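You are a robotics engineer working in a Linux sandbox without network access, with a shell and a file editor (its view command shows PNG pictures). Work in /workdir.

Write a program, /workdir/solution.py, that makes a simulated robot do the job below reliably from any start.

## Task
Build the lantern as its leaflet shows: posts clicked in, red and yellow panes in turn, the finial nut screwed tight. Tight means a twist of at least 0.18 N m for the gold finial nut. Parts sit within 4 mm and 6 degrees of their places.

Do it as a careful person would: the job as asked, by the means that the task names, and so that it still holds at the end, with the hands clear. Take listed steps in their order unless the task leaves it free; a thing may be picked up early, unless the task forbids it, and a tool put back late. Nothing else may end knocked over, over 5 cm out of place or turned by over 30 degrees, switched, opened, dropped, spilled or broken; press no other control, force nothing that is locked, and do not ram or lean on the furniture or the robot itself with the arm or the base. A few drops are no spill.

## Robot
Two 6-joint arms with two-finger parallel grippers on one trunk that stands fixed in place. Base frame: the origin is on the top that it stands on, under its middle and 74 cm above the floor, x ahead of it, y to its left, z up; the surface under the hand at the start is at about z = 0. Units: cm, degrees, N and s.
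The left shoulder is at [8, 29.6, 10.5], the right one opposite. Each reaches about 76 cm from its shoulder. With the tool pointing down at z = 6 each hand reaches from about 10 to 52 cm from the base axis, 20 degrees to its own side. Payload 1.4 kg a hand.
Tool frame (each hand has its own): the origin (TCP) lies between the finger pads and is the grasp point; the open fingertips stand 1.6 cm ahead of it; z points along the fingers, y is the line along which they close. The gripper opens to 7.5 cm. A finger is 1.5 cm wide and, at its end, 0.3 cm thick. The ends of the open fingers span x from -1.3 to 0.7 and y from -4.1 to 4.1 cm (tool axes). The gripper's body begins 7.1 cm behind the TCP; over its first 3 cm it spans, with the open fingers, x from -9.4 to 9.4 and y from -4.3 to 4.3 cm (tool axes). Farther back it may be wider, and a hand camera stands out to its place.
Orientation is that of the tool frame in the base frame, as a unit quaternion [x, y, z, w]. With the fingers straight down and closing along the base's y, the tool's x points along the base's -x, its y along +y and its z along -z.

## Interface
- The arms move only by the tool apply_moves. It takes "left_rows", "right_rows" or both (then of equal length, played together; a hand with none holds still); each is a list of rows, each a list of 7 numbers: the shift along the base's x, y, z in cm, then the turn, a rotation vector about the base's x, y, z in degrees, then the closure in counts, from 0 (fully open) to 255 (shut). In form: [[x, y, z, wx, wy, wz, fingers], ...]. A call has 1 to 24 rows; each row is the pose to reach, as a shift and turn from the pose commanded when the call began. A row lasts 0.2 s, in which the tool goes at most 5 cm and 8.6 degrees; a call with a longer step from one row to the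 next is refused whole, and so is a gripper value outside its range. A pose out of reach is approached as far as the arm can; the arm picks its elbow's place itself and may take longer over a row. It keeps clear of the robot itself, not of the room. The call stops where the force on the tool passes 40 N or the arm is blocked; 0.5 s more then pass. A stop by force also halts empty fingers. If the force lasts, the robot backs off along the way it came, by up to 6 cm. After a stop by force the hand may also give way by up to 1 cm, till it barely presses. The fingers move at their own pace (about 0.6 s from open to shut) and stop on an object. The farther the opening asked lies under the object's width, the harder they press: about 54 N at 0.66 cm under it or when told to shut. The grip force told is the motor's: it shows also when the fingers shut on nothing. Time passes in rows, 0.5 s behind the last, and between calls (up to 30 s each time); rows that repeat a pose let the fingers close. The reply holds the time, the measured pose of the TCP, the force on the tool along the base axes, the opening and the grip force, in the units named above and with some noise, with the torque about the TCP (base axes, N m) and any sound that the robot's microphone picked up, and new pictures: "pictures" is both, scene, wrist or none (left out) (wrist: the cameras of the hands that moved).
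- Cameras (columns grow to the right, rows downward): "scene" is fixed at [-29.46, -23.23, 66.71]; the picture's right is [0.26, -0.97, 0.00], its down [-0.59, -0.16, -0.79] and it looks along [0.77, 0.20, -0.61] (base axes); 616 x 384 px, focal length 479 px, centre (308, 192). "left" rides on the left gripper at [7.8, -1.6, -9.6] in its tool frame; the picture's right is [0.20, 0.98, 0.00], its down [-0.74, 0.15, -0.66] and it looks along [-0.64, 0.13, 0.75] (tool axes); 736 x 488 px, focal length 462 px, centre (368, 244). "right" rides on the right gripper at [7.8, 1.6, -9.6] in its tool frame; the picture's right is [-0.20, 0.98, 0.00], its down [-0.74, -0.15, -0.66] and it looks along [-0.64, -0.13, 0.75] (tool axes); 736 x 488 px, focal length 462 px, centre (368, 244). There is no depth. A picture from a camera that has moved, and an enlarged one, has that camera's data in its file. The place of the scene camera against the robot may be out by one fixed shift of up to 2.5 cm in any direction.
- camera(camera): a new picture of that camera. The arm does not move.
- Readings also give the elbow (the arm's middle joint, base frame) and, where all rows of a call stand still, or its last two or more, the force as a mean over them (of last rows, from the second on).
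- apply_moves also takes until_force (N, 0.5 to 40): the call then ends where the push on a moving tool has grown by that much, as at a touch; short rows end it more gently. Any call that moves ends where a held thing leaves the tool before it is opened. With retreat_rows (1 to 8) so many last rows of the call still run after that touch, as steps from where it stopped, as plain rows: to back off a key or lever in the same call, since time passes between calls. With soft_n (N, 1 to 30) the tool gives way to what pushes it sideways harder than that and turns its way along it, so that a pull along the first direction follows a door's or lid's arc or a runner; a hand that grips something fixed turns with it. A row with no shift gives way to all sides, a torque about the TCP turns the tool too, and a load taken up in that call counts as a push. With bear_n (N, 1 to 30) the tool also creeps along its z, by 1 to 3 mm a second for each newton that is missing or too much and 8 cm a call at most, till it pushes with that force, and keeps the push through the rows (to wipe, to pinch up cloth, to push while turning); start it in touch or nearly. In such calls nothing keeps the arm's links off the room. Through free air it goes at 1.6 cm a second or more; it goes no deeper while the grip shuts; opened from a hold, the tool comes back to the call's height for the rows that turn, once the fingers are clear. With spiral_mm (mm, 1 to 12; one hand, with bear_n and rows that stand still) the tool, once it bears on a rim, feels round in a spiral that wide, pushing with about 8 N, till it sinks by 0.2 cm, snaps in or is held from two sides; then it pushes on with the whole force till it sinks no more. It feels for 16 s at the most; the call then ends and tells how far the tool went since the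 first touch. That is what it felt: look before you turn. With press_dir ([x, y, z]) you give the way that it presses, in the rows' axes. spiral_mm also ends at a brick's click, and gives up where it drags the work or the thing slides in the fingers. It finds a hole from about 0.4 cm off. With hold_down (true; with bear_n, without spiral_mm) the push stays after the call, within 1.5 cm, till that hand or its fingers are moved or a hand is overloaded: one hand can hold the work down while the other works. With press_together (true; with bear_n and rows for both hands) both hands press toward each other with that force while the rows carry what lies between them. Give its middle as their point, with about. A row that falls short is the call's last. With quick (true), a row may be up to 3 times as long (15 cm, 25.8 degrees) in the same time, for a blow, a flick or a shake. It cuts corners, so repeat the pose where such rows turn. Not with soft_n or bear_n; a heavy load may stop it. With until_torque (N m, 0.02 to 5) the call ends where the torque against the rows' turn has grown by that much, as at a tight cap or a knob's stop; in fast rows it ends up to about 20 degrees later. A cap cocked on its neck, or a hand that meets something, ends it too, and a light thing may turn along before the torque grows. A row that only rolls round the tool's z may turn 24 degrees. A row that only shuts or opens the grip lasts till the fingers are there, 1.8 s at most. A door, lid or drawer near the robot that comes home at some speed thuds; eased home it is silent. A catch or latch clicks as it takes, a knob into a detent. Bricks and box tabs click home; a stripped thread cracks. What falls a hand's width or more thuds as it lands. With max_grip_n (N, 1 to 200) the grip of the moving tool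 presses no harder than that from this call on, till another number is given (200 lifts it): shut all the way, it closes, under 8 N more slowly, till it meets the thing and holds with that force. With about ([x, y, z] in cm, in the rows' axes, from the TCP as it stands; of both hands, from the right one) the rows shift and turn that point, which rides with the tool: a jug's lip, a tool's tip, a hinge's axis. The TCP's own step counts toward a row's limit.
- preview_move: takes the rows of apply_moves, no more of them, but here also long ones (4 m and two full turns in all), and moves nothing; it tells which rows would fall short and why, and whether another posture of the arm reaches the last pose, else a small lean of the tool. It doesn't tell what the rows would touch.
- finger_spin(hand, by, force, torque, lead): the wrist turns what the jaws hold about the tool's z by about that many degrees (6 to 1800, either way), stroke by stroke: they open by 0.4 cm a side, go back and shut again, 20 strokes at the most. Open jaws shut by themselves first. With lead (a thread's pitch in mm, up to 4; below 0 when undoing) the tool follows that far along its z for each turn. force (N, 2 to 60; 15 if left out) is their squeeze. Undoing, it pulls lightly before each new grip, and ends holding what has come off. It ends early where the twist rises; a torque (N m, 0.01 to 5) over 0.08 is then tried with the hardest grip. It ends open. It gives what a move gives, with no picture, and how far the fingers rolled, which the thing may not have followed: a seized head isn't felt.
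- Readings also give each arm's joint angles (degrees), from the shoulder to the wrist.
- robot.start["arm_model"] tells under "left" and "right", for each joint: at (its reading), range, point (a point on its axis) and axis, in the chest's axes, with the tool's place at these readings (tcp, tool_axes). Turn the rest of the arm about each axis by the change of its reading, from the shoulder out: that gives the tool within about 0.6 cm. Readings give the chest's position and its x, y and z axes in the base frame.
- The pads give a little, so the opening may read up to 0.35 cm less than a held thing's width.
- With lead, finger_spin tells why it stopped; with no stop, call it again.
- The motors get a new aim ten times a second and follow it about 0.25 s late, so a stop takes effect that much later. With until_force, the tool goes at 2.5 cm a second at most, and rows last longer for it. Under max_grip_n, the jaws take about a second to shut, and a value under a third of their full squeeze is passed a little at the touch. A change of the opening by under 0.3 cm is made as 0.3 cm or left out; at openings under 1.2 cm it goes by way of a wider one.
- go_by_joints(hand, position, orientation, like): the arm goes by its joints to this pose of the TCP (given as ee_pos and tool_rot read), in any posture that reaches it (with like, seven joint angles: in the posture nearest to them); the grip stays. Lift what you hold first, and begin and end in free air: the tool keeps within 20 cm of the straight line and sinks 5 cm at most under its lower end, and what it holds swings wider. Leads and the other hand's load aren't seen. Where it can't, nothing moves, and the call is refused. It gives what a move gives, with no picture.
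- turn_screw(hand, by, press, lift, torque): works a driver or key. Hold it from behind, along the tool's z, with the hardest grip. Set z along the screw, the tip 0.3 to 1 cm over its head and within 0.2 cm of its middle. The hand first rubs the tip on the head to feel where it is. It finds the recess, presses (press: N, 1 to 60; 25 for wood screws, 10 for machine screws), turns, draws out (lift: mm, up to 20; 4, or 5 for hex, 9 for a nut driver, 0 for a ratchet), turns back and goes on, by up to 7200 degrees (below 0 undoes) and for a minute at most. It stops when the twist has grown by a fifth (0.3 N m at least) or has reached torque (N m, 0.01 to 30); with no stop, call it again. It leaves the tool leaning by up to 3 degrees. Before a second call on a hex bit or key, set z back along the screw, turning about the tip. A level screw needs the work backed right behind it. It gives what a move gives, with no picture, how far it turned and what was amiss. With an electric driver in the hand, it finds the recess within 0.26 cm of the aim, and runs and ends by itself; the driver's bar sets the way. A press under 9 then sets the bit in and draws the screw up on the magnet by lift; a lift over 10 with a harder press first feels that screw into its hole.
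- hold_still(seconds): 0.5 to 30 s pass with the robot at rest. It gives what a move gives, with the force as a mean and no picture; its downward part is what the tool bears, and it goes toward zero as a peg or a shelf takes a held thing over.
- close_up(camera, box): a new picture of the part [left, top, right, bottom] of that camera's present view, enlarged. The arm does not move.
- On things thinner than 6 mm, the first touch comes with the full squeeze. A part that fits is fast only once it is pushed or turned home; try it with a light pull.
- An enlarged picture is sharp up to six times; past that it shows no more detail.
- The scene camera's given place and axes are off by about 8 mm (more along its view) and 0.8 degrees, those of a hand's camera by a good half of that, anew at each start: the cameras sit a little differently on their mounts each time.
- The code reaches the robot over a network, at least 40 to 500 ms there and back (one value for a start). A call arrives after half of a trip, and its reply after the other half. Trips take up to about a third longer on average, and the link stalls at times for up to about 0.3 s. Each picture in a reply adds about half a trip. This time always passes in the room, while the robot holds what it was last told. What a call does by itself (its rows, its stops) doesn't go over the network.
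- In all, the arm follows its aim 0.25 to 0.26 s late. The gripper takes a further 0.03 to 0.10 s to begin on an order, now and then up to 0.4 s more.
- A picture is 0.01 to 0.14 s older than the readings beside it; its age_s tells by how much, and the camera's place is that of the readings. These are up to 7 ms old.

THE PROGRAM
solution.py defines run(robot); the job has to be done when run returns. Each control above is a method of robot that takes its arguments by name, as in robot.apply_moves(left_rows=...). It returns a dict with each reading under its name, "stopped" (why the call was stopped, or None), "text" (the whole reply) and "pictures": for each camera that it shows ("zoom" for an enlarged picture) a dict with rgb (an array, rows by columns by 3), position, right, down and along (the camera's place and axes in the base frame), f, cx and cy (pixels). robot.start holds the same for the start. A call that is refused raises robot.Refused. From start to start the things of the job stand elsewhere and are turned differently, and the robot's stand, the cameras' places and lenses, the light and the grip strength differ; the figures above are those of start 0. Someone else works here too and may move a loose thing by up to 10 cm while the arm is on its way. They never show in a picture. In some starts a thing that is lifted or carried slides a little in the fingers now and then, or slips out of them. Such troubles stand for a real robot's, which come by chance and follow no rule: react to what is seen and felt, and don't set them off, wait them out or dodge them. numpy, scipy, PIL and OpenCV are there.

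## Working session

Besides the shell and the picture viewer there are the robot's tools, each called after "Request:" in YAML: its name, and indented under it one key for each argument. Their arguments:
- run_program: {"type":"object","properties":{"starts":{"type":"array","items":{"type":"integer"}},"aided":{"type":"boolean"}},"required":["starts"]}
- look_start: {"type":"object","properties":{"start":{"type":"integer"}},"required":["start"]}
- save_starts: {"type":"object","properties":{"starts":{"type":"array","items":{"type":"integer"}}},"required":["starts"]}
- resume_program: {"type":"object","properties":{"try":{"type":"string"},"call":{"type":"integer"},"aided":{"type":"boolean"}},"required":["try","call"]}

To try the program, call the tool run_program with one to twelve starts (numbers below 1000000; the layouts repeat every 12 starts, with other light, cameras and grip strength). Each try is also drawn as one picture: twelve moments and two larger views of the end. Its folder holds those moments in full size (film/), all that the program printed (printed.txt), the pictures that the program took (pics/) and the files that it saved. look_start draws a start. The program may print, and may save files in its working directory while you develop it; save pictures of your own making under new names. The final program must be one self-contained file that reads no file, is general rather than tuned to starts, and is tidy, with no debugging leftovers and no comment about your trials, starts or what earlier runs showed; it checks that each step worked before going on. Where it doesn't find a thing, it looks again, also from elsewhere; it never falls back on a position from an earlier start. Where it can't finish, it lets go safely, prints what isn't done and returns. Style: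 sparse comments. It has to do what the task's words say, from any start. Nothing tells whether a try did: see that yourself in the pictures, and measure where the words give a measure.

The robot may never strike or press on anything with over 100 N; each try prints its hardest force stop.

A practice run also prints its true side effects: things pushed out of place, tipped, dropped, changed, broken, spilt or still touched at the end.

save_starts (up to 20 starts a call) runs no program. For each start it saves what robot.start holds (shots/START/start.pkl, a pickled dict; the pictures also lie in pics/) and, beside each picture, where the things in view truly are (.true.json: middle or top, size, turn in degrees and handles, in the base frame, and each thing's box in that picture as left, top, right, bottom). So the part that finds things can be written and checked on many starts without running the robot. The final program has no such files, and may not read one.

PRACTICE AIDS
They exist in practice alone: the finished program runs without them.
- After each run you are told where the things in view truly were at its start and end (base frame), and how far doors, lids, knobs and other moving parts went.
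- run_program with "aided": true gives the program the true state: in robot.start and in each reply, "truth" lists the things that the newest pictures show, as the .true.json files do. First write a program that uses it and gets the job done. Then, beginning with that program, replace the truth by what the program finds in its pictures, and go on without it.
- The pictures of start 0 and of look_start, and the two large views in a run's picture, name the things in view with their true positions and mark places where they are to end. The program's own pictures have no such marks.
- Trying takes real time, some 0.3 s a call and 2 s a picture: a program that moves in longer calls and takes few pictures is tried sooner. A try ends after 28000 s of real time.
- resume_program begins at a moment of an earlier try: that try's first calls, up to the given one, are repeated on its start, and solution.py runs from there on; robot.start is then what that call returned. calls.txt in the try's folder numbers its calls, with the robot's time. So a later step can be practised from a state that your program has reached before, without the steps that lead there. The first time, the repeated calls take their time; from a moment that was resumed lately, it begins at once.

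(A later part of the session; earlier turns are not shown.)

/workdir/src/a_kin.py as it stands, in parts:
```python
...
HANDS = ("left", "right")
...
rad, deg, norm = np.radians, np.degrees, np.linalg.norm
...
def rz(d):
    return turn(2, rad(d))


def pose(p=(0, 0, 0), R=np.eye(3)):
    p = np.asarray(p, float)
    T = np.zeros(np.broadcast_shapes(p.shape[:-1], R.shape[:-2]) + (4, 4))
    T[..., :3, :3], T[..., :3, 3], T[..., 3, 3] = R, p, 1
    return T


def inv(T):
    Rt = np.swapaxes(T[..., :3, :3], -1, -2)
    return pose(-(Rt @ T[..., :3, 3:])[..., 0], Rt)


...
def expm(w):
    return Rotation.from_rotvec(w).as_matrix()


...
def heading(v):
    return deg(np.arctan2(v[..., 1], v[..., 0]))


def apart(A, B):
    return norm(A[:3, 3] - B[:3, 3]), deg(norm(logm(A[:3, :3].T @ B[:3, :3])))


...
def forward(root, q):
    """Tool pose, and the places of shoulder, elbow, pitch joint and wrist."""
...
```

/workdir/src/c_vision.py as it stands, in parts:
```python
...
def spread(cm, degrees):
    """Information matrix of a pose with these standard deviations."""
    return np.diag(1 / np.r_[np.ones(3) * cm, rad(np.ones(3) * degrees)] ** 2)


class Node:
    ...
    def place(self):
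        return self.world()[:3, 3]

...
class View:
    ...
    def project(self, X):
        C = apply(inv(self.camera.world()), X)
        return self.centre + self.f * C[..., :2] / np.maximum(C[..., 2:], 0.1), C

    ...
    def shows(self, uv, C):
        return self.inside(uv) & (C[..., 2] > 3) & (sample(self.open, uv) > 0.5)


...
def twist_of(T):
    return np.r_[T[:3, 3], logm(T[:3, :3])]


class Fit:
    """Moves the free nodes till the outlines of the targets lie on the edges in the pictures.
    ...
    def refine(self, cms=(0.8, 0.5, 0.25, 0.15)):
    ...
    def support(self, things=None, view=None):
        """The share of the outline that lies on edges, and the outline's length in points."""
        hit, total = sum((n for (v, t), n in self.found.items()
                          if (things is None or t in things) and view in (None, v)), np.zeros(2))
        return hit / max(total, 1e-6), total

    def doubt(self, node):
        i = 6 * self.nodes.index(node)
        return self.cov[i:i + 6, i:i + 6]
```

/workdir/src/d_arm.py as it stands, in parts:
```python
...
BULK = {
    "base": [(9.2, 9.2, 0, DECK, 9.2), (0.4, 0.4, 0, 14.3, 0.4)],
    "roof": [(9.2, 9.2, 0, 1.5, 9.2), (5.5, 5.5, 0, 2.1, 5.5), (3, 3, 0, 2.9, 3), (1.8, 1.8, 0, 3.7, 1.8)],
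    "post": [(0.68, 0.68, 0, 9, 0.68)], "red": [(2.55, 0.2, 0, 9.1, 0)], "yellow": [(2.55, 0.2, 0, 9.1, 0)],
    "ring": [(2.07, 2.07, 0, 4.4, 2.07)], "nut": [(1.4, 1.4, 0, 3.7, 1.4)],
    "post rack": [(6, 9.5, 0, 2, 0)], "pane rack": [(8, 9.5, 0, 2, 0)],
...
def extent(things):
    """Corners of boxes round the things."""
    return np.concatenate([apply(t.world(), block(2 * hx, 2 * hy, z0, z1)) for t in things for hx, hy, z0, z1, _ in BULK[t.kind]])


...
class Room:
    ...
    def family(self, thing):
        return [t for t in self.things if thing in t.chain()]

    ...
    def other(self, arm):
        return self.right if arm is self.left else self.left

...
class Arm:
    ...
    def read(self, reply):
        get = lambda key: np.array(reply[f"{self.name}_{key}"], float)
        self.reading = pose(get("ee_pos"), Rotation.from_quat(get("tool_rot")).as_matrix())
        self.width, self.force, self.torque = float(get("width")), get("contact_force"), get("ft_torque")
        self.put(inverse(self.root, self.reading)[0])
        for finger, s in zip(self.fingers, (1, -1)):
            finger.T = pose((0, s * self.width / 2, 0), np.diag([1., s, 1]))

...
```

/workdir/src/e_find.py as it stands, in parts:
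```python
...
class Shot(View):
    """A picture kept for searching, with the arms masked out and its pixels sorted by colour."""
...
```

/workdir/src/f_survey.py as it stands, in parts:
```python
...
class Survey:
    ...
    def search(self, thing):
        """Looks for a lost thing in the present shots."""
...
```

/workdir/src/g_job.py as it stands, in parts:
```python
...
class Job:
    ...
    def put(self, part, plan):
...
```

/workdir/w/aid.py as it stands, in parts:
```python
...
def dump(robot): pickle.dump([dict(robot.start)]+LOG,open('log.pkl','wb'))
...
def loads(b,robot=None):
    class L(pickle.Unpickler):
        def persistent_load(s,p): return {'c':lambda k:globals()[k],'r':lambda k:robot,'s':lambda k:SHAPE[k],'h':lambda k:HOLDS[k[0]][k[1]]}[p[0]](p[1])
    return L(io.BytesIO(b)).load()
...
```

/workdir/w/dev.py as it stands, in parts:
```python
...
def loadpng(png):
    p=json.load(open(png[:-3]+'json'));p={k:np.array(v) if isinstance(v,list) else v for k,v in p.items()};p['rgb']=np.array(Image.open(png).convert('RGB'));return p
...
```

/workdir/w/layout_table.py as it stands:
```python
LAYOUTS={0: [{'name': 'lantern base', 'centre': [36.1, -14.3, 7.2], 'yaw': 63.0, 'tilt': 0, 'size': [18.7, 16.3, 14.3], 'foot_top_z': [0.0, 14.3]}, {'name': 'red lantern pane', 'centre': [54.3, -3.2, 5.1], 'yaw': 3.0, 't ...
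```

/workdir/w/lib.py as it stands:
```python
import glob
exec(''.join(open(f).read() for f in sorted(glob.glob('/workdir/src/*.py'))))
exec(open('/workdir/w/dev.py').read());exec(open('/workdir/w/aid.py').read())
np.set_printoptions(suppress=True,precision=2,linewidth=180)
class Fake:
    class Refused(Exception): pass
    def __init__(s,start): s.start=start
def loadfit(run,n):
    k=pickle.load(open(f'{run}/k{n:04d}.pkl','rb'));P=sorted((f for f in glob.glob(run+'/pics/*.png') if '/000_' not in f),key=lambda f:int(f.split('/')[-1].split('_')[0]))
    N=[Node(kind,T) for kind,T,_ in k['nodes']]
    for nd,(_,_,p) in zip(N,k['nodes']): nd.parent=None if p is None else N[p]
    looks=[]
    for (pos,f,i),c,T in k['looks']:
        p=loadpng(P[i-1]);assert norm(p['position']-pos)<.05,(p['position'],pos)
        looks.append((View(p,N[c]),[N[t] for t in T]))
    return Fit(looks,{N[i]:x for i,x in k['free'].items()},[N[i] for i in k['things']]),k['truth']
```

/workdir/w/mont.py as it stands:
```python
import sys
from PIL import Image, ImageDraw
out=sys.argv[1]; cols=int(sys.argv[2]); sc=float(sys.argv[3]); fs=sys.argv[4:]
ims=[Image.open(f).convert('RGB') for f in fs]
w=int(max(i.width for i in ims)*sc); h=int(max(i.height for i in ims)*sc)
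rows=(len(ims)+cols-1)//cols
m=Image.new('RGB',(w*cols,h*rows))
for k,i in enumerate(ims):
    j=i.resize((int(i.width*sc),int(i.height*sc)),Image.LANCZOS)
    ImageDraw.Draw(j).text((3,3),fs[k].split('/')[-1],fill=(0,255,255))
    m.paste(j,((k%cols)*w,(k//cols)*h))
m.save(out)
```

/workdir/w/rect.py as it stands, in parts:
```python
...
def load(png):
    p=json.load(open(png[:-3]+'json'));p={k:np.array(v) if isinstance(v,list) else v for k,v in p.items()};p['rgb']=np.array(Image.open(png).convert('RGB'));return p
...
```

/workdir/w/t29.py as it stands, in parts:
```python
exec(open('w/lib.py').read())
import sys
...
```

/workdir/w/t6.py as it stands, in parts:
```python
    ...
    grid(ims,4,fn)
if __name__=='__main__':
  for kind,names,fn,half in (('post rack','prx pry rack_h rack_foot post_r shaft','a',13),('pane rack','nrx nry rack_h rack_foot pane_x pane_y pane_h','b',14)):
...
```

```bash
cd /workdir && cat > w/t30.py <<'E'
exec(open('w/lib.py').read())
import sys
def load_survey(run):
    sv,shots=loads(open(glob.glob(run+'/v*.pkl')[0],'rb').read())
    P=sorted((f for f in glob.glob(run+'/pics/*.png') if '/000_' not in f),key=lambda f:int(f.split('/')[-1].split('_')[0]))
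    for key,arm,q,T,oq in shots:
        arm.put(q);sv.room.other(arm).put(oq);s=Shot(loadpng(P[key[2]-1]),arm);s.camera.T=T;sv.shots.append(s)
    sv.absent=[]
    return sv
if __name__=='__main__':
  for run in sys.argv[1:]:
    sv=load_survey(run);room=sv.room
    for t in sorted(room.lost,key=lambda t:-BULK[t.kind][0][1]): sv.search(t)
    big=[t for t in room.things if t.parent is None and BULK[t.kind][0][0]>5]
    print([(t.kind,t.place[:2]) for t in room.things if t.parent is None])
    seen=[]
    for k,s in enumerate(sv.shots):
        for t in big:
            if not s.shows(*s.project(extent([t]))).any(): continue
            T0=s.camera.T.copy();F=Fit([(s,room.family(t))],{s.camera:(T0,spread(1,2))},room.things)
            try: sh,l=F.refine((1.2,.8,.5,.25,.15)).support()
            except Exception as e: s.camera.T=T0;continue
            if sh>.7 and l>60:
                cov=F.doubt(s.camera)
                seen.append((s.arm.name,s.q,big.index(t),inv(t.T)@s.camera.T,cov,k));print(k,s.arm.name,t.kind,round(sh,2),round(l),np.round(apart(T0,s.camera.T),2),np.sqrt(np.diag(cov))*[10,10,10,57,57,57])
            s.camera.T=T0
    pickle.dump((seen,[(t.kind,t.T) for t in big],{a.name:(a.root,a.camera.T,a.zero,a.tool) for a in room.arms}),open(run+'/seen.pkl','wb'))
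E
time python3 w/t30.py runs/022_start21; python3 w/t30.py runs/017_start16 runs/016_start16 runs/015_start12 runs/015_start13 > w/o1.txt 2>&1; grep -c . w/o1.txt; grep "^\[" w/o1.txt; grep -n "Error" w/o1.txt
```

```text
  scan pane rack 0.38 [ 32.5 -31.5] [0.95]
  scan post rack 0.43 [34.5 21.5] [0.88]
  scan roof 0.68 [48.  -9.5] [0.96]
  scan ring 0.75 [15.  10.5] [0.79]
  scan nut 0.73 [52.  6.] [0.86 0.86 0.42]
[('base', array([22.2 , -8.75])), ('pane rack', array([ 32.78, -31.79])), ('post rack', array([34.59, 21.28])), ('roof', array([48.04, -9.73])), ('ring', array([14.91, 10.38])), ('nut', array([52.86,  7.53]))]
0 left base 0.96 208 [0.48 0.85] [1.45 1.86 0.9  0.29 0.22 0.11]
0 left roof 0.99 139 [0.46 0.29] [1.74 2.88 1.49 0.4  0.27 0.21]
1 left base 0.91 106 [0.92 0.45] [3.58 1.79 2.55 0.27 0.57 0.15]
1 left post rack 0.79 301 [0.19 0.72] [0.38 0.4  0.31 0.07 0.07 0.05]
1 left roof 0.96 165 [0.13 0.79] [1.34 1.95 1.35 0.24 0.23 0.2 ]
2 left base 0.99 363 [0.27 0.27] [0.94 0.6  0.62 0.08 0.16 0.1 ]
3 left post rack 0.96 186 [0.45 1.13] [0.72 0.59 0.31 0.1  0.12 0.05]
4 right pane rack 0.97 241 [0.22 0.74] [0.25 0.39 0.17 0.07 0.06 0.04]
5 right base 1.0 144 [0.21 0.24] [2.18 3.85 0.96 0.63 0.4  0.31]
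5 right pane rack 0.96 199 [0.11 0.17] [0.49 0.86 0.2  0.14 0.08 0.06]
6 right pane rack 0.98 249 [0.11 0.43] [0.28 0.47 0.21 0.07 0.04 0.05]
7 right base 0.86 87 [1.81 2.23] [2.84 2.94 1.92 0.4  0.48 0.21]
7 right roof 1.0 126 [0.31 0.58] [2.36 2.27 0.53 0.33 0.34 0.19]
8 left base 0.95 385 [0.29 0.12] [0.82 0.89 0.24 0.14 0.13 0.09]
8 left pane rack 0.97 182 [0.18 0.63] [0.66 0.73 0.43 0.1  0.09 0.06]
9 left base 0.99 350 [0.2 0.2] [0.55 0.75 0.26 0.13 0.11 0.07]
9 left pane rack 0.94 143 [0.33 0.29] [0.55 0.46 0.33 0.08 0.06 0.08]
9 left post rack 0.97 182 [0.36 0.4 ] [0.7  0.94 0.53 0.09 0.07 0.09]
9 left roof 0.95 68 [0.32 0.24] [2.78 2.61 3.51 0.3  0.35 0.31]
10 left base 0.96 376 [0.07 0.34] [0.69 0.66 0.18 0.13 0.13 0.09]
10 left pane rack 0.91 114 [0.41 0.7 ] [0.83 1.55 0.94 0.2  0.12 0.1 ]
10 left roof 0.97 125 [0.33 0.26] [1.44 1.84 1.37 0.24 0.24 0.18]
11 left base 0.97 338 [0.15 0.23] [0.76 0.75 0.35 0.12 0.14 0.07]
11 left pane rack 1.0 183 [0.52 0.65] [0.85 1.14 0.59 0.12 0.1  0.09]
11 left roof 0.81 94 [0.1  0.38] [4.05 2.98 3.61 0.35 0.44 0.28]
12 right base 0.92 376 [0.1  0.15] [0.59 0.75 0.27 0.12 0.11 0.07]
12 right post rack 0.95 205 [0.2  0.23] [0.95 1.26 0.52 0.13 0.11 0.09]
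13 right base 0.96 406 [0.04 0.27] [0.79 0.94 0.28 0.15 0.13 0.08]
13 right pane rack 0.92 185 [0.07 0.35] [0.58 0.8  0.61 0.09 0.09 0.08]
13 right roof 0.97 94 [0.04 0.36] [2.27 2.65 2.18 0.27 0.27 0.28]
14 right base 0.98 341 [0.06 0.09] [0.57 0.72 0.23 0.13 0.11 0.07]
14 right roof 0.94 145 [0.2  0.34] [1.77 1.69 1.5  0.18 0.26 0.17]
15 right base 0.92 334 [0.17 0.45] [0.98 0.51 0.25 0.1  0.17 0.09]
15 right pane rack 0.92 114 [0.12 0.07] [0.46 0.79 0.58 0.13 0.11 0.09]
15 right roof 0.95 134 [0.18 0.17] [1.61 2.09 1.82 0.24 0.25 0.25]
139
[('base', array([ 23.54, -10.72])), ('pane rack', array([ 37.36, -37.64])), ('post rack', array([33.77, 16.67])), ('roof', array([ 47.86, -15.84])), ('ring', array([49.98, 13.95])), ('nut', array([46.33,  2.37]))]
[('base', array([29.82, -3.97])), ('pane rack', array([ 37.56, -37.59])), ('post rack', array([33.99, 16.61])), ('roof', array([ 48.09, -16.02])), ('ring', array([50.65, 13.97])), ('nut', array([46.85,  2.16]))]
[('base', array([ 36.64, -14.37])), ('pane rack', array([58.77,  4.31])), ('post rack', array([14.32, -5.49])), ('roof', array([35.86, 18.05])), ('ring', array([20.07, 14.55])), ('nut', array([34.23,  7.22]))]
[('base', array([ 20.38, -12.25])), ('pane rack', array([ 36.61, -36.29])), ('post rack', array([25.05, 18.26])), ('roof', array([ 47.91, -13.29])), ('ring', array([44.36,  7.85])), ('nut', array([16.14,  2.6 ]))]
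real	0m4.334s
user	0m4.171s
sys	0m0.324s
```

```bash
cd /workdir && cat w/layout_table.py | cut -c1-400 | head -30; cat w/t2.py
```

```text
LAYOUTS={0: [{'name': 'lantern base', 'centre': [36.1, -14.3, 7.2], 'yaw': 63.0, 'tilt': 0, 'size': [18.7, 16.3, 14.3], 'foot_top_z': [0.0, 14.3]}, {'name': 'red lantern pane', 'centre': [54.3, -3.2, 5.1], 'yaw': 3.0, 'tilt': 0, 'size': [5.1, 0.4, 9.1], 'foot_top_z': [0.5, 9.6]}, {'name': 'yellow lantern pane', 'centre': [62.9, -2.8, 5.1], 'yaw': 3.0, 'tilt': 0, 'size': [5.1, 0.4, 9.1], 'foot_top_
exec(open('w/lib.py').read())
import sys;exec(open('w/layout_table.py').read())
def setup(s):
    d=pickle.load(open(f'shots/{s}/start.pkl','rb'));r=Fake(d);T={}
    for c in ('left','right','scene'):
        for t in json.load(open(f'shots/{s}/pics/000_{c}.true.json'))['things']: T[t['name'],tuple(t['centre'])]=t
    job=Job(r);truth_setup(job,LAYOUTS[s%12])
    for a in job.room.arms: a.put(a.solve(a.parking())[0])
    return job
for s in map(int,sys.argv[1:]):
    try: job=setup(s)
    except Exception as e: print(s,'setup',repr(e));continue
    room=job.room;out=[];t0=time.time()
    for seat in job.steps:
        for k in range(4):
            t=time.time()
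            try: part,p=job.choose(seat)
            except (Trouble,ValueError) as e: out.append(f'{seat.kind}:NONE');break
            out.append(f"{seat.kind[:2] if p.seat is seat else '~'+seat.kind[:2]}{p.arm.name[0].upper()}{p.score:.0f}/{angle(p.place[:3,2],-UP):.0f}"+(f'({time.time()-t:.0f}s)' if time.time()-t>3 else ''))
            T=p.place@inv(p.pick)@part.world() if p.seat.settled is None else p.seat.node.world()@p.seat.settled
            for sp in job.room.seats:
                if sp.part is part: sp.part=None
            part.parent,part.T=None,T;part.attach(p.seat.holder);p.seat.part=part
            if p.seat is seat: break
    print(s,f'{time.time()-t0:.0f}s',' '.join(out),flush=True)
```

```bash
cd /workdir && cat > w/t31.py <<'E'
exec(open('w/lib.py').read())
import sys;exec(open('w/layout_table.py').read())
def truth(s):
    L=LAYOUTS[s%12];c=lambda *n:np.mean([t['centre'][:2] for t in L if t['name'] in n],0)
    return {'base':c('lantern base'),'roof':c('lantern roof'),'post rack':c('lantern post'),'pane rack':c('red lantern pane','yellow lantern pane')}
for run in sys.argv[1:]:
    seen,big,arms=pickle.load(open(run+'/seen.pkl','rb'));tr=truth(int(run.split('start')[1]))
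    if '017' in run: tr['base']=(23.4,-10.6)
    print(run,'before',[(k,T[:2,3]-tr[k]) for k,T in big])
    x0=np.array([[*T[:2,3],heading(T[:3,0])] for _,T in big]);n=len(big)
    for zs,ts,tr_,sig in ((1.5,.1,.4,(.1,.25)),(1.5,.2,.5,(.1,.35)),(1.,.2,.5,(.12,.35))):
        W=[np.linalg.inv(np.linalg.cholesky(o[4]+np.diag(np.repeat([sig[0],rad(sig[1])],3)**2))) for o in seen]
        def res(x):
            A=x[:3*n].reshape(-1,3);Y=x[3*n:].reshape(2,12);out=[]
            for (name,q,i,rel,cov,k),w in zip(seen,W):
                root,cam,_,_=arms[name];y=Y[HANDS.index(name)]
                out.append(w@twist_of(inv(forward(root,q+y[:6])[0]@pose(y[6:9],expm(y[9:]))@cam)@pose((*A[i,:2],0),rz(A[i,2]))@rel))
            return np.concatenate(out+[(Y/np.repeat([rad(zs),ts,rad(tr_)],(6,3,3))).ravel()])
        r=least_squares(res,np.r_[x0.ravel(),np.zeros(24)],x_scale='jac',loss='cauchy',f_scale=2.5)
        A=r.x[:3*n].reshape(-1,3);Y=r.x[3*n:].reshape(2,12)
        print('  rms',np.sqrt(np.mean(r.fun[:-24]**2)).round(2),[(a[:2]-tr[k]) for a,(k,_) in zip(A,big)],'sd',np.sqrt(np.diag(np.linalg.inv(r.jac.T@r.jac)))[:2])
        print('     ',[(deg(y[:6]).round(1),y[6:9].round(2),deg(y[9:]).round(1)) for y in Y])
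E
python3 w/t31.py runs/022_start21 runs/017_start16 runs/015_start12 runs/015_start13 | sed 's/array//g' | cut -c1-220
```

```text
runs/022_start21 before [('base', ([1.3 , 0.65])), ('pane rack', ([1.97, 0.71])), ('post rack', ([0.44, 1.05])), ('roof', ([1.34, 1.37]))]
  rms 1.0 [([1.15, 0.62]), ([1.9 , 0.75]), ([0.5 , 1.08]), ([1.26, 1.33])] sd [0.07 0.08]
      [(([ 1.9,  1.6, -1. ,  1.9,  0.9,  4.7]), ([0.09, 0.07, 0.01]), ([-0.5,  0.3,  0.1])), (([ 1.1,  0.4, -0.7, -3.1,  1. , -2.5]), ([ 0.1 ,  0.  , -0.04]), ([ 0.1,  0. , -0.1]))]
  rms 0.92 [([1.15, 0.6 ]), ([1.88, 0.75]), ([0.51, 1.06]), ([1.24, 1.3 ])] sd [0.07 0.09]
      [(([ 1.9,  1.6, -1. ,  1.9,  0.9,  4.5]), ([0.09, 0.08, 0.02]), ([-0.5,  0.3,  0.2])), (([ 1.1,  0.3, -0.6, -3.2,  1. , -2.4]), ([ 0.11, -0.  , -0.07]), ([ 0.1,  0. , -0.2]))]
  rms 0.86 [([1.14, 0.61]), ([1.88, 0.75]), ([0.49, 1.07]), ([1.23, 1.3 ])] sd [0.08 0.1 ]
      [(([ 1.9,  1.6, -0.9,  1.8,  0.9,  4.5]), ([ 0.09,  0.09, -0.01]), ([-0.5,  0.3,  0.2])), (([ 1.2,  0.3, -0.6, -3.2,  1. , -2.3]), ([ 0.11, -0.01, -0.05]), ([ 0.1,  0. , -0.3]))]
runs/017_start16 before [('base', ([ 0.14, -0.12])), ('pane rack', ([-0.09, -0.44])), ('post rack', ([ 0.42, -0.27])), ('roof', ([ 0.06, -0.44]))]
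  rms 0.93 [([ 0.14, -0.3 ]), ([-0.15, -0.64]), ([ 0.57, -0.41]), ([ 0.12, -0.71])] sd [0.08 0.09]
      [(([-0.1,  1. , -0.8,  0.1, -0.5,  1.7]), ([ 0.1 , -0.02, -0.08]), ([-0.3,  0.1,  0.1])), (([-0.7,  0.1, -0.2,  1. , -0.6, -1.1]), ([ 0.01,  0.03, -0.04]), ([ 0.4, -0.1, -0.1]))]
  rms 0.86 [([ 0.14, -0.29]), ([-0.16, -0.62]), ([ 0.55, -0.41]), ([ 0.11, -0.7 ])] sd [0.08 0.09]
      [(([-0.1,  1. , -0.7,  0.1, -0.5,  1.7]), ([ 0.11, -0.02, -0.11]), ([-0.3,  0.1,  0.2])), (([-0.7,  0.1, -0.1,  0.9, -0.6, -1.1]), ([ 0.02,  0.03, -0.07]), ([ 0.4, -0.1, -0.1]))]
  rms 0.79 [([ 0.13, -0.28]), ([-0.16, -0.6 ]), ([ 0.53, -0.39]), ([ 0.1 , -0.68])] sd [0.09 0.1 ]
      [(([-0.2,  0.9, -0.6,  0. , -0.5,  1.5]), ([ 0.11, -0.01, -0.12]), ([-0.3,  0.1,  0.3])), (([-0.7,  0.1, -0.1,  0.9, -0.6, -0.9]), ([ 0.02,  0.02, -0.08]), ([ 0.4, -0.1, -0.2]))]
runs/015_start12 before [('base', ([ 0.54, -0.07])), ('pane rack', ([ 0.54, -0.16])), ('post rack', ([ 0.52, -0.04])), ('roof', ([0.46, 0.15]))]
  rms 0.75 [([ 0.53, -0.13]), ([ 0.61, -0.22]), ([ 0.55, -0.08]), ([ 0.56, -0.04])] sd [0.11 0.15]
      [(([ 0.4,  0.2, -0.2, -0.4, -1.3,  0.1]), ([-0.01,  0.05, -0.04]), ([-0.3,  0. , -0.1])), (([-0.5,  0.2, -0.7,  0.2,  1. , -2.5]), ([ 0.03, -0.01, -0.07]), ([ 0.4,  0. , -0.1]))]
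  rms 0.68 [([ 0.48, -0.14]), ([ 0.57, -0.24]), ([ 0.53, -0.1 ]), ([ 0.57, -0.1 ])] sd [0.12 0.16]
      [(([ 0.4,  0.2, -0.1, -0.4, -1.3,  0.1]), ([-0.  ,  0.07, -0.06]), ([-0.3,  0. , -0. ])), (([-0.5,  0.1, -0.5,  0. ,  1. , -2.4]), ([ 0.05, -0.01, -0.15]), ([ 0.3,  0. , -0.2]))]
  rms 0.63 [([ 0.45, -0.14]), ([ 0.55, -0.23]), ([ 0.5, -0.1]), ([ 0.54, -0.09])] sd [0.12 0.16]
      [(([ 0.4,  0.2, -0.1, -0.4, -1.3,  0. ]), ([-0.01,  0.06, -0.05]), ([-0.3, -0. , -0. ])), (([-0.5,  0.1, -0.5, -0. ,  1. , -2.3]), ([ 0.05, -0.02, -0.16]), ([ 0.3,  0. , -0.3]))]
runs/015_start13 before [('base', ([0.58, 0.55])), ('pane rack', ([1.41, 0.89])), ('post rack', ([-0.57,  0.76])), ('roof', ([0.61, 1.31]))]
  rms 0.79 [([0.42, 0.53]), ([1.35, 0.94]), ([-0.59,  0.78]), ([0.44, 1.37])] sd [0.09 0.08]
      [(([ 3. ,  0.6,  0.4,  3.4, -2.1,  0.3]), ([ 0.03, -0.01, -0.05]), ([-0.1, -0.4,  0. ])), (([ 0.8, -0.1, -0.1, -1.6,  2.3,  0.3]), ([ 0.04, -0.01, -0.15]), ([ 0.4, -0.1,  0. ]))]
  rms 0.67 [([0.37, 0.52]), ([1.28, 0.92]), ([-0.63,  0.75]), ([0.38, 1.36])] sd [0.1  0.09]
      [(([ 3. ,  0.6,  0.5,  3.3, -2.1,  0.2]), ([ 0.03, -0.01, -0.09]), ([-0.1, -0.4,  0. ])), (([ 0.8, -0.2,  0.2, -1.7,  2.3,  0.4]), ([ 0.07, -0.  , -0.24]), ([ 0.4, -0.1,  0. ]))]
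  rms 0.63 [([0.39, 0.51]), ([1.3 , 0.92]), ([-0.61,  0.75]), ([0.4 , 1.35])] sd [0.1  0.09]
      [(([ 3. ,  0.6,  0.5,  3.3, -2.1,  0.2]), ([ 0.04, -0.01, -0.08]), ([-0.1, -0.4,  0.1])), (([ 0.8, -0.2,  0.1, -1.7,  2.3,  0.3]), ([ 0.06,  0.  , -0.21]), ([ 0.4, -0.1,  0.1]))]
```

```bash
cd /workdir && cp -r src w/src_bak6
grep -n "until_torque" w/x5.py w/src_bak5/*.py | cut -c1-220; grep -h "watch" runs/017_start16/printed.txt | cut -c1-100
cat > w/t32.py <<'E'
exec(open('w/lib.py').read())
run='runs/017_start16';S=[]
for f in sorted(glob.glob(run+'/k0*.pkl'))[20::2]:
    n=int(f[-8:-4]);fit,truth=loadfit(run,n);fit.refine((.5,.25,.15))
    for t in set(t for _,T in fit.looks for t in T):
        s,l=fit.support([t])
        if l>15 and s<.6: print(n,t.kind,t.parent and t.parent.kind,round(s,2),round(l))
        S.append((s,l))
print(len(S))
E
python3 w/t32.py
```

```text
w/x5.py:17:        arm.play(arm.to_read(at(np.linspace(now,lo,n+1)[1:],z-.2)),until_torque=.3);show(arm,f'turn {k} z {nut.place[2]:.2f} a {heading(nut.world()[:3,0])-lo:.0f}')
  watch 233 [(1.0, 3.4, array([ 0.07, -0.85, -0.52]), 0.81)]
  watch 78 [(1.0, 2.9, array([ 0.88,  0.09, -0.46]), 0.84)]
  watch 34 [(1.0, 2.2, array([ 0.63,  0.63, -0.45]), 0.67)]
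  watch 32 [(1.0, 2.3, array([ 0.51,  0.6 , -0.61]), 0.55)]
  watch 9 [(1.0, 2.4, array([ 0.28,  0.63, -0.73]), 0.42)]
  watch 1 [(0.0, 2.9, array([ 0.07,  0.4 , -0.91]), 0.28)]
  watch 390 [(1.0, 3.9, array([ 0.42, -0.75, -0.51]), 0.62)]
  watch 431 [(1.0, 3.9, array([ 0.37, -0.78, -0.51]), 0.58)]
  watch 434 [(1.0, 3.8, array([ 0.42, -0.73, -0.53]), 0.61)]
  watch 13 [(1.0, 3.7, array([ 0.14,  0.84, -0.52]), 0.68)]
  watch 52 [(1.0, 3.4, array([ 0.82, -0.07, -0.57]), 0.8)]
  watch 160 [(1.0, 3.9, array([-0.31, -0.88, -0.36]), 0.92)]
  watch 266 [(1.0, 3.9, array([-0.46, -0.79, -0.4 ]), 0.48)]
  watch 441 [(1.0, 3.3, array([ 0.27, -0.71, -0.65]), 0.75)]
  watch 103 [(1.0, 3.3, array([ 0.19, -0.81, -0.56]), 0.79)]
  watch 346 [(1.0, 3.9, array([-0.1 , -0.73, -0.67]), 0.69)]
  watch 484 [(1.0, 3.2, array([ 0.74,  0.  , -0.67]), 0.75)]
  watch 232 [(1.0, 3.6, array([-0.11, -0.91, -0.39]), 0.73)]
  watch 192 [(1.0, 3.5, array([-0.08, -0.99, -0.12]), 0.7)]
302 post palm 0.45 80
334 post palm 0.52 87
342 post palm 0.56 113
376 post base 0.09 60
376 ring base 0.14 26
376 post base 0.48 26
376 base None 0.13 140
387 post base 0.3 60
398 post base 0.36 49
408 post base 0.38 50
408 base None 0.54 210
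633 post base 0.55 67
633 red base 0.06 16
702 post base 0.4 52
714 nut None 0.3 96
293
```

```bash
cd /workdir && ls runs/017_start16/f03[789]* runs/017_start16/f040*; sed -n '/\[376\]/,/CHECKPOINT/p' runs/017_start16/printed.txt | cut -c1-200; python3 w/mont.py w/a.png 2 1 runs/017_start16/f0387_0* runs/017_start16/f0387_1* runs/017_start16/f0408_0* runs/017_start16/f0408_1*
```

```text
runs/017_start16/f0376_0_fix_base.jpg
runs/017_start16/f0376_1_fix_base.jpg
runs/017_start16/f0381_0_fix_base.jpg
runs/017_start16/f0381_1_fix_base.jpg
runs/017_start16/f0387_0_fix_base.jpg
runs/017_start16/f0387_1_fix_base.jpg
runs/017_start16/f0391_0_fix_base.jpg
runs/017_start16/f0391_1_fix_base.jpg
runs/017_start16/f0398_0_fix_base.jpg
runs/017_start16/f0398_1_fix_base.jpg
runs/017_start16/f0402_0_fix_base.jpg
runs/017_start16/f0402_1_fix_base.jpg
runs/017_start16/f0408_0_fix_base.jpg
runs/017_start16/f0408_1_fix_base.jpg
  [376] fix base: 0.21:23/0.76:79 all 0.52:146 | 0.98:119/0.91:46 all 0.96:268 palm(5.0,0.5) palm(11.3,0.7) post(1.4,0.1) base(1.4,1.4)
  [381] fix base: 0.19:56/0.79:89 all 0.50:240 | 0.99:102/0.86:30 all 0.96:206 palm(1.0,0.4) palm(0.6,0.3) post(2.5,0.4) base(0.2,0.5)
  miss [0.1  0.97] ([0.4, -0.0, 0.3], [29.3, -14.5, 7.1], -126.0, 1) ([0.4, 0.4, -0.1], [22.9, -11.5, 7.2], 91.0, 0)
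  [383] lower 0.4 at [ 0.31 -0.38  1.32] left lag [ 2.7 -2.1  9.1] F [ 0.   0.2 11.8] tq [0.26 0.2  0.  ] w 1.25 []
  [387] fix base: 0.19:65/0.88:88 all 0.53:252 | 0.97:106/0.74:27 all 0.94:207 palm(0.7,0.4) palm(0.7,0.2) post(7.6,5.7) base(0.2,0.2)
  miss [0.05 5.83] ([0.4, -0.1, 0.2], [29.0, -14.2, 7.2], -126.0, 7) ([0.4, 0.4, -0.1], [22.9, -11.5, 7.2], 91.0, 0)
  [391] fix base: 0.18:77/0.88:84 all 0.52:242 | 0.96:103/0.81:29 all 0.94:200 palm(0.7,0.2) palm(0.7,0.2) post(1.9,1.7) base(0.1,0.2)
  miss [0.29 1.19] ([0.4, -0.1, 0.3], [29.4, -14.7, 7.1], -126.0, 1) ([0.5, 0.4, -0.1], [22.9, -11.5, 7.2], 91.0, 0)
  [395] lower 0.4 at [ 0.1  -0.19  1.4 ] left lag [ 1.2 -2.3  8. ] F [ 0.1 -1.5  9.6] tq [0.24 0.21 0.02] w 1.25 []
  [398] fix base: 0.12:78/0.91:84 all 0.50:253 | 0.97:102/0.84:33 all 0.95:206 palm(1.4,0.3) palm(0.8,0.2) post(3.4,2.9) base(0.4,0.1)
  miss [0.08 2.73] ([0.5, 0.0, 0.2], [29.1, -14.4, 7.2], -126.0, 3) ([0.5, 0.5, -0.1], [22.9, -11.6, 7.2], 91.0, 0)
  [402] fix base: 0.13:105/0.92:85 all 0.47:290 | 0.97:101/0.87:39 all 0.95:208 palm(1.1,0.3) palm(0.3,0.1) post(0.9,0.8) base(0.2,0.1)
  miss [0.13 0.99] ([0.5, -0.1, 0.2], [29.2, -14.5, 7.1], -126.0, 1) ([0.5, 0.5, -0.1], [22.9, -11.6, 7.2], 91.0, 0)
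  [405] lower 0.4 at [ 0.17 -0.27  1.3 ] left lag [ 1.5 -1.9  7.1] F [-0.4 -0.7  8.9] tq [0.27 0.17 0.  ] w 1.25 []
  [408] fix base: 0.13:106/0.91:87 all 0.47:288 | 0.97:103/0.82:31 all 0.94:206 palm(0.4,0.3) palm(0.3,0.1) post(5.9,4.1) base(0.1,0.0)
  miss [0.1  3.97] ([0.5, -0.1, 0.2], [29.1, -14.3, 7.3], -125.0, 4) ([0.5, 0.5, -0.1], [22.9, -11.6, 7.2], 91.0, 0)
  [412] fix base: 0.13:109/0.90:84 all 0.45:302 | 0.97:100/0.81:39 all 0.93:209 palm(1.0,0.3) palm(0.6,0.1) post(0.2,0.5) base(0.2,0.1)
  miss [0.13 0.66] ([0.5, -0.0, 0.2], [29.2, -14.5, 7.1], -126.0, 1) ([0.5, 0.5, -0.1], [22.9, -11.6, 7.2], 91.0, 0)
  [416] lower 0.4 at [ 0.24 -0.24  1.33] left lag [ 2.2 -1.7  7.3] F [0.  0.6 7.6] tq [ 0.24  0.15 -0.01] w 1.25 []
Setback: the post does not go in
  sweep 1422 [0.12 0.23 0.92]
  review base 0.89 [0.8 0.1]
  review pane rack 0.96 [0.1 0.1]
  review post rack 0.91 [0.1 0.2]
  review roof 0.92 [0.  0.2]
  review nut 0.75 [0.1 0.1]
  watch 52 [(1.0, 3.4, array([ 0.82, -0.07, -0.57]), 0.8)]
  [448] fix base: 0.90:79/0.96:87 all 0.94:274 | 0.92:141/0.90:36 all 0.93:414 palm(1.2,0.2) palm(3.4,0.7) post(5.6,3.6) base(0.1,0.1)
  [453] fix base: 0.98:104/0.94:81 all 0.95:335 | 0.88:137/0.87:32 all 0.91:405 palm(1.2,0.3) palm(1.3,0.2) post(0.3,0.2) base(0.1,0.1)
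  miss [0.1  0.17] ([-0.0, -0.2, 0.1], [29.2, -15.0, 7.3], 176.0, 0) ([0.0, -0.1, -0.1], [22.9, -11.6, 7.2], 91.0, 0)
  [457] lower 0.4 at [-0.05  0.07  0.66] left lag [0.5 1.5 1.2] F [ 0.5 -0.4  0.8] tq [0.1  0.01 0.06] w 1.25 []
  [458] lower 0.0 at [-0.1   0.04  0.08] left lag [-0.5  1.8  2. ] F [ 0.2 -1.   3.8] tq [0.17 0.01 0.04] w 1.25 []
  [459] press left lag [-1.9  0.8  5.2] F [ 3.5 -0.1  7.6] tq [ 0.25  0.04 -0.04] w 1.25 []
  [460] press left lag [-2.8 -0.3  7.8] F [1.5 3.2 8.7] tq [-0.05 -0.04  0.06] w 1.25 ['heard: snap']
  [465] fix base: 0.98:87 all 0.95:301 | 0.92:131 all 0.92:421 palm(0.7,0.2) palm(0.3,0.1) base(0.1,0.1)
  confirm post [  0.92 117.85] 0.04 0.3 ([0.0, -0.3, -0.1], [29.2, -14.9, 5.9], 177.0, 0)
CHECKPOINT 465 t=838
```

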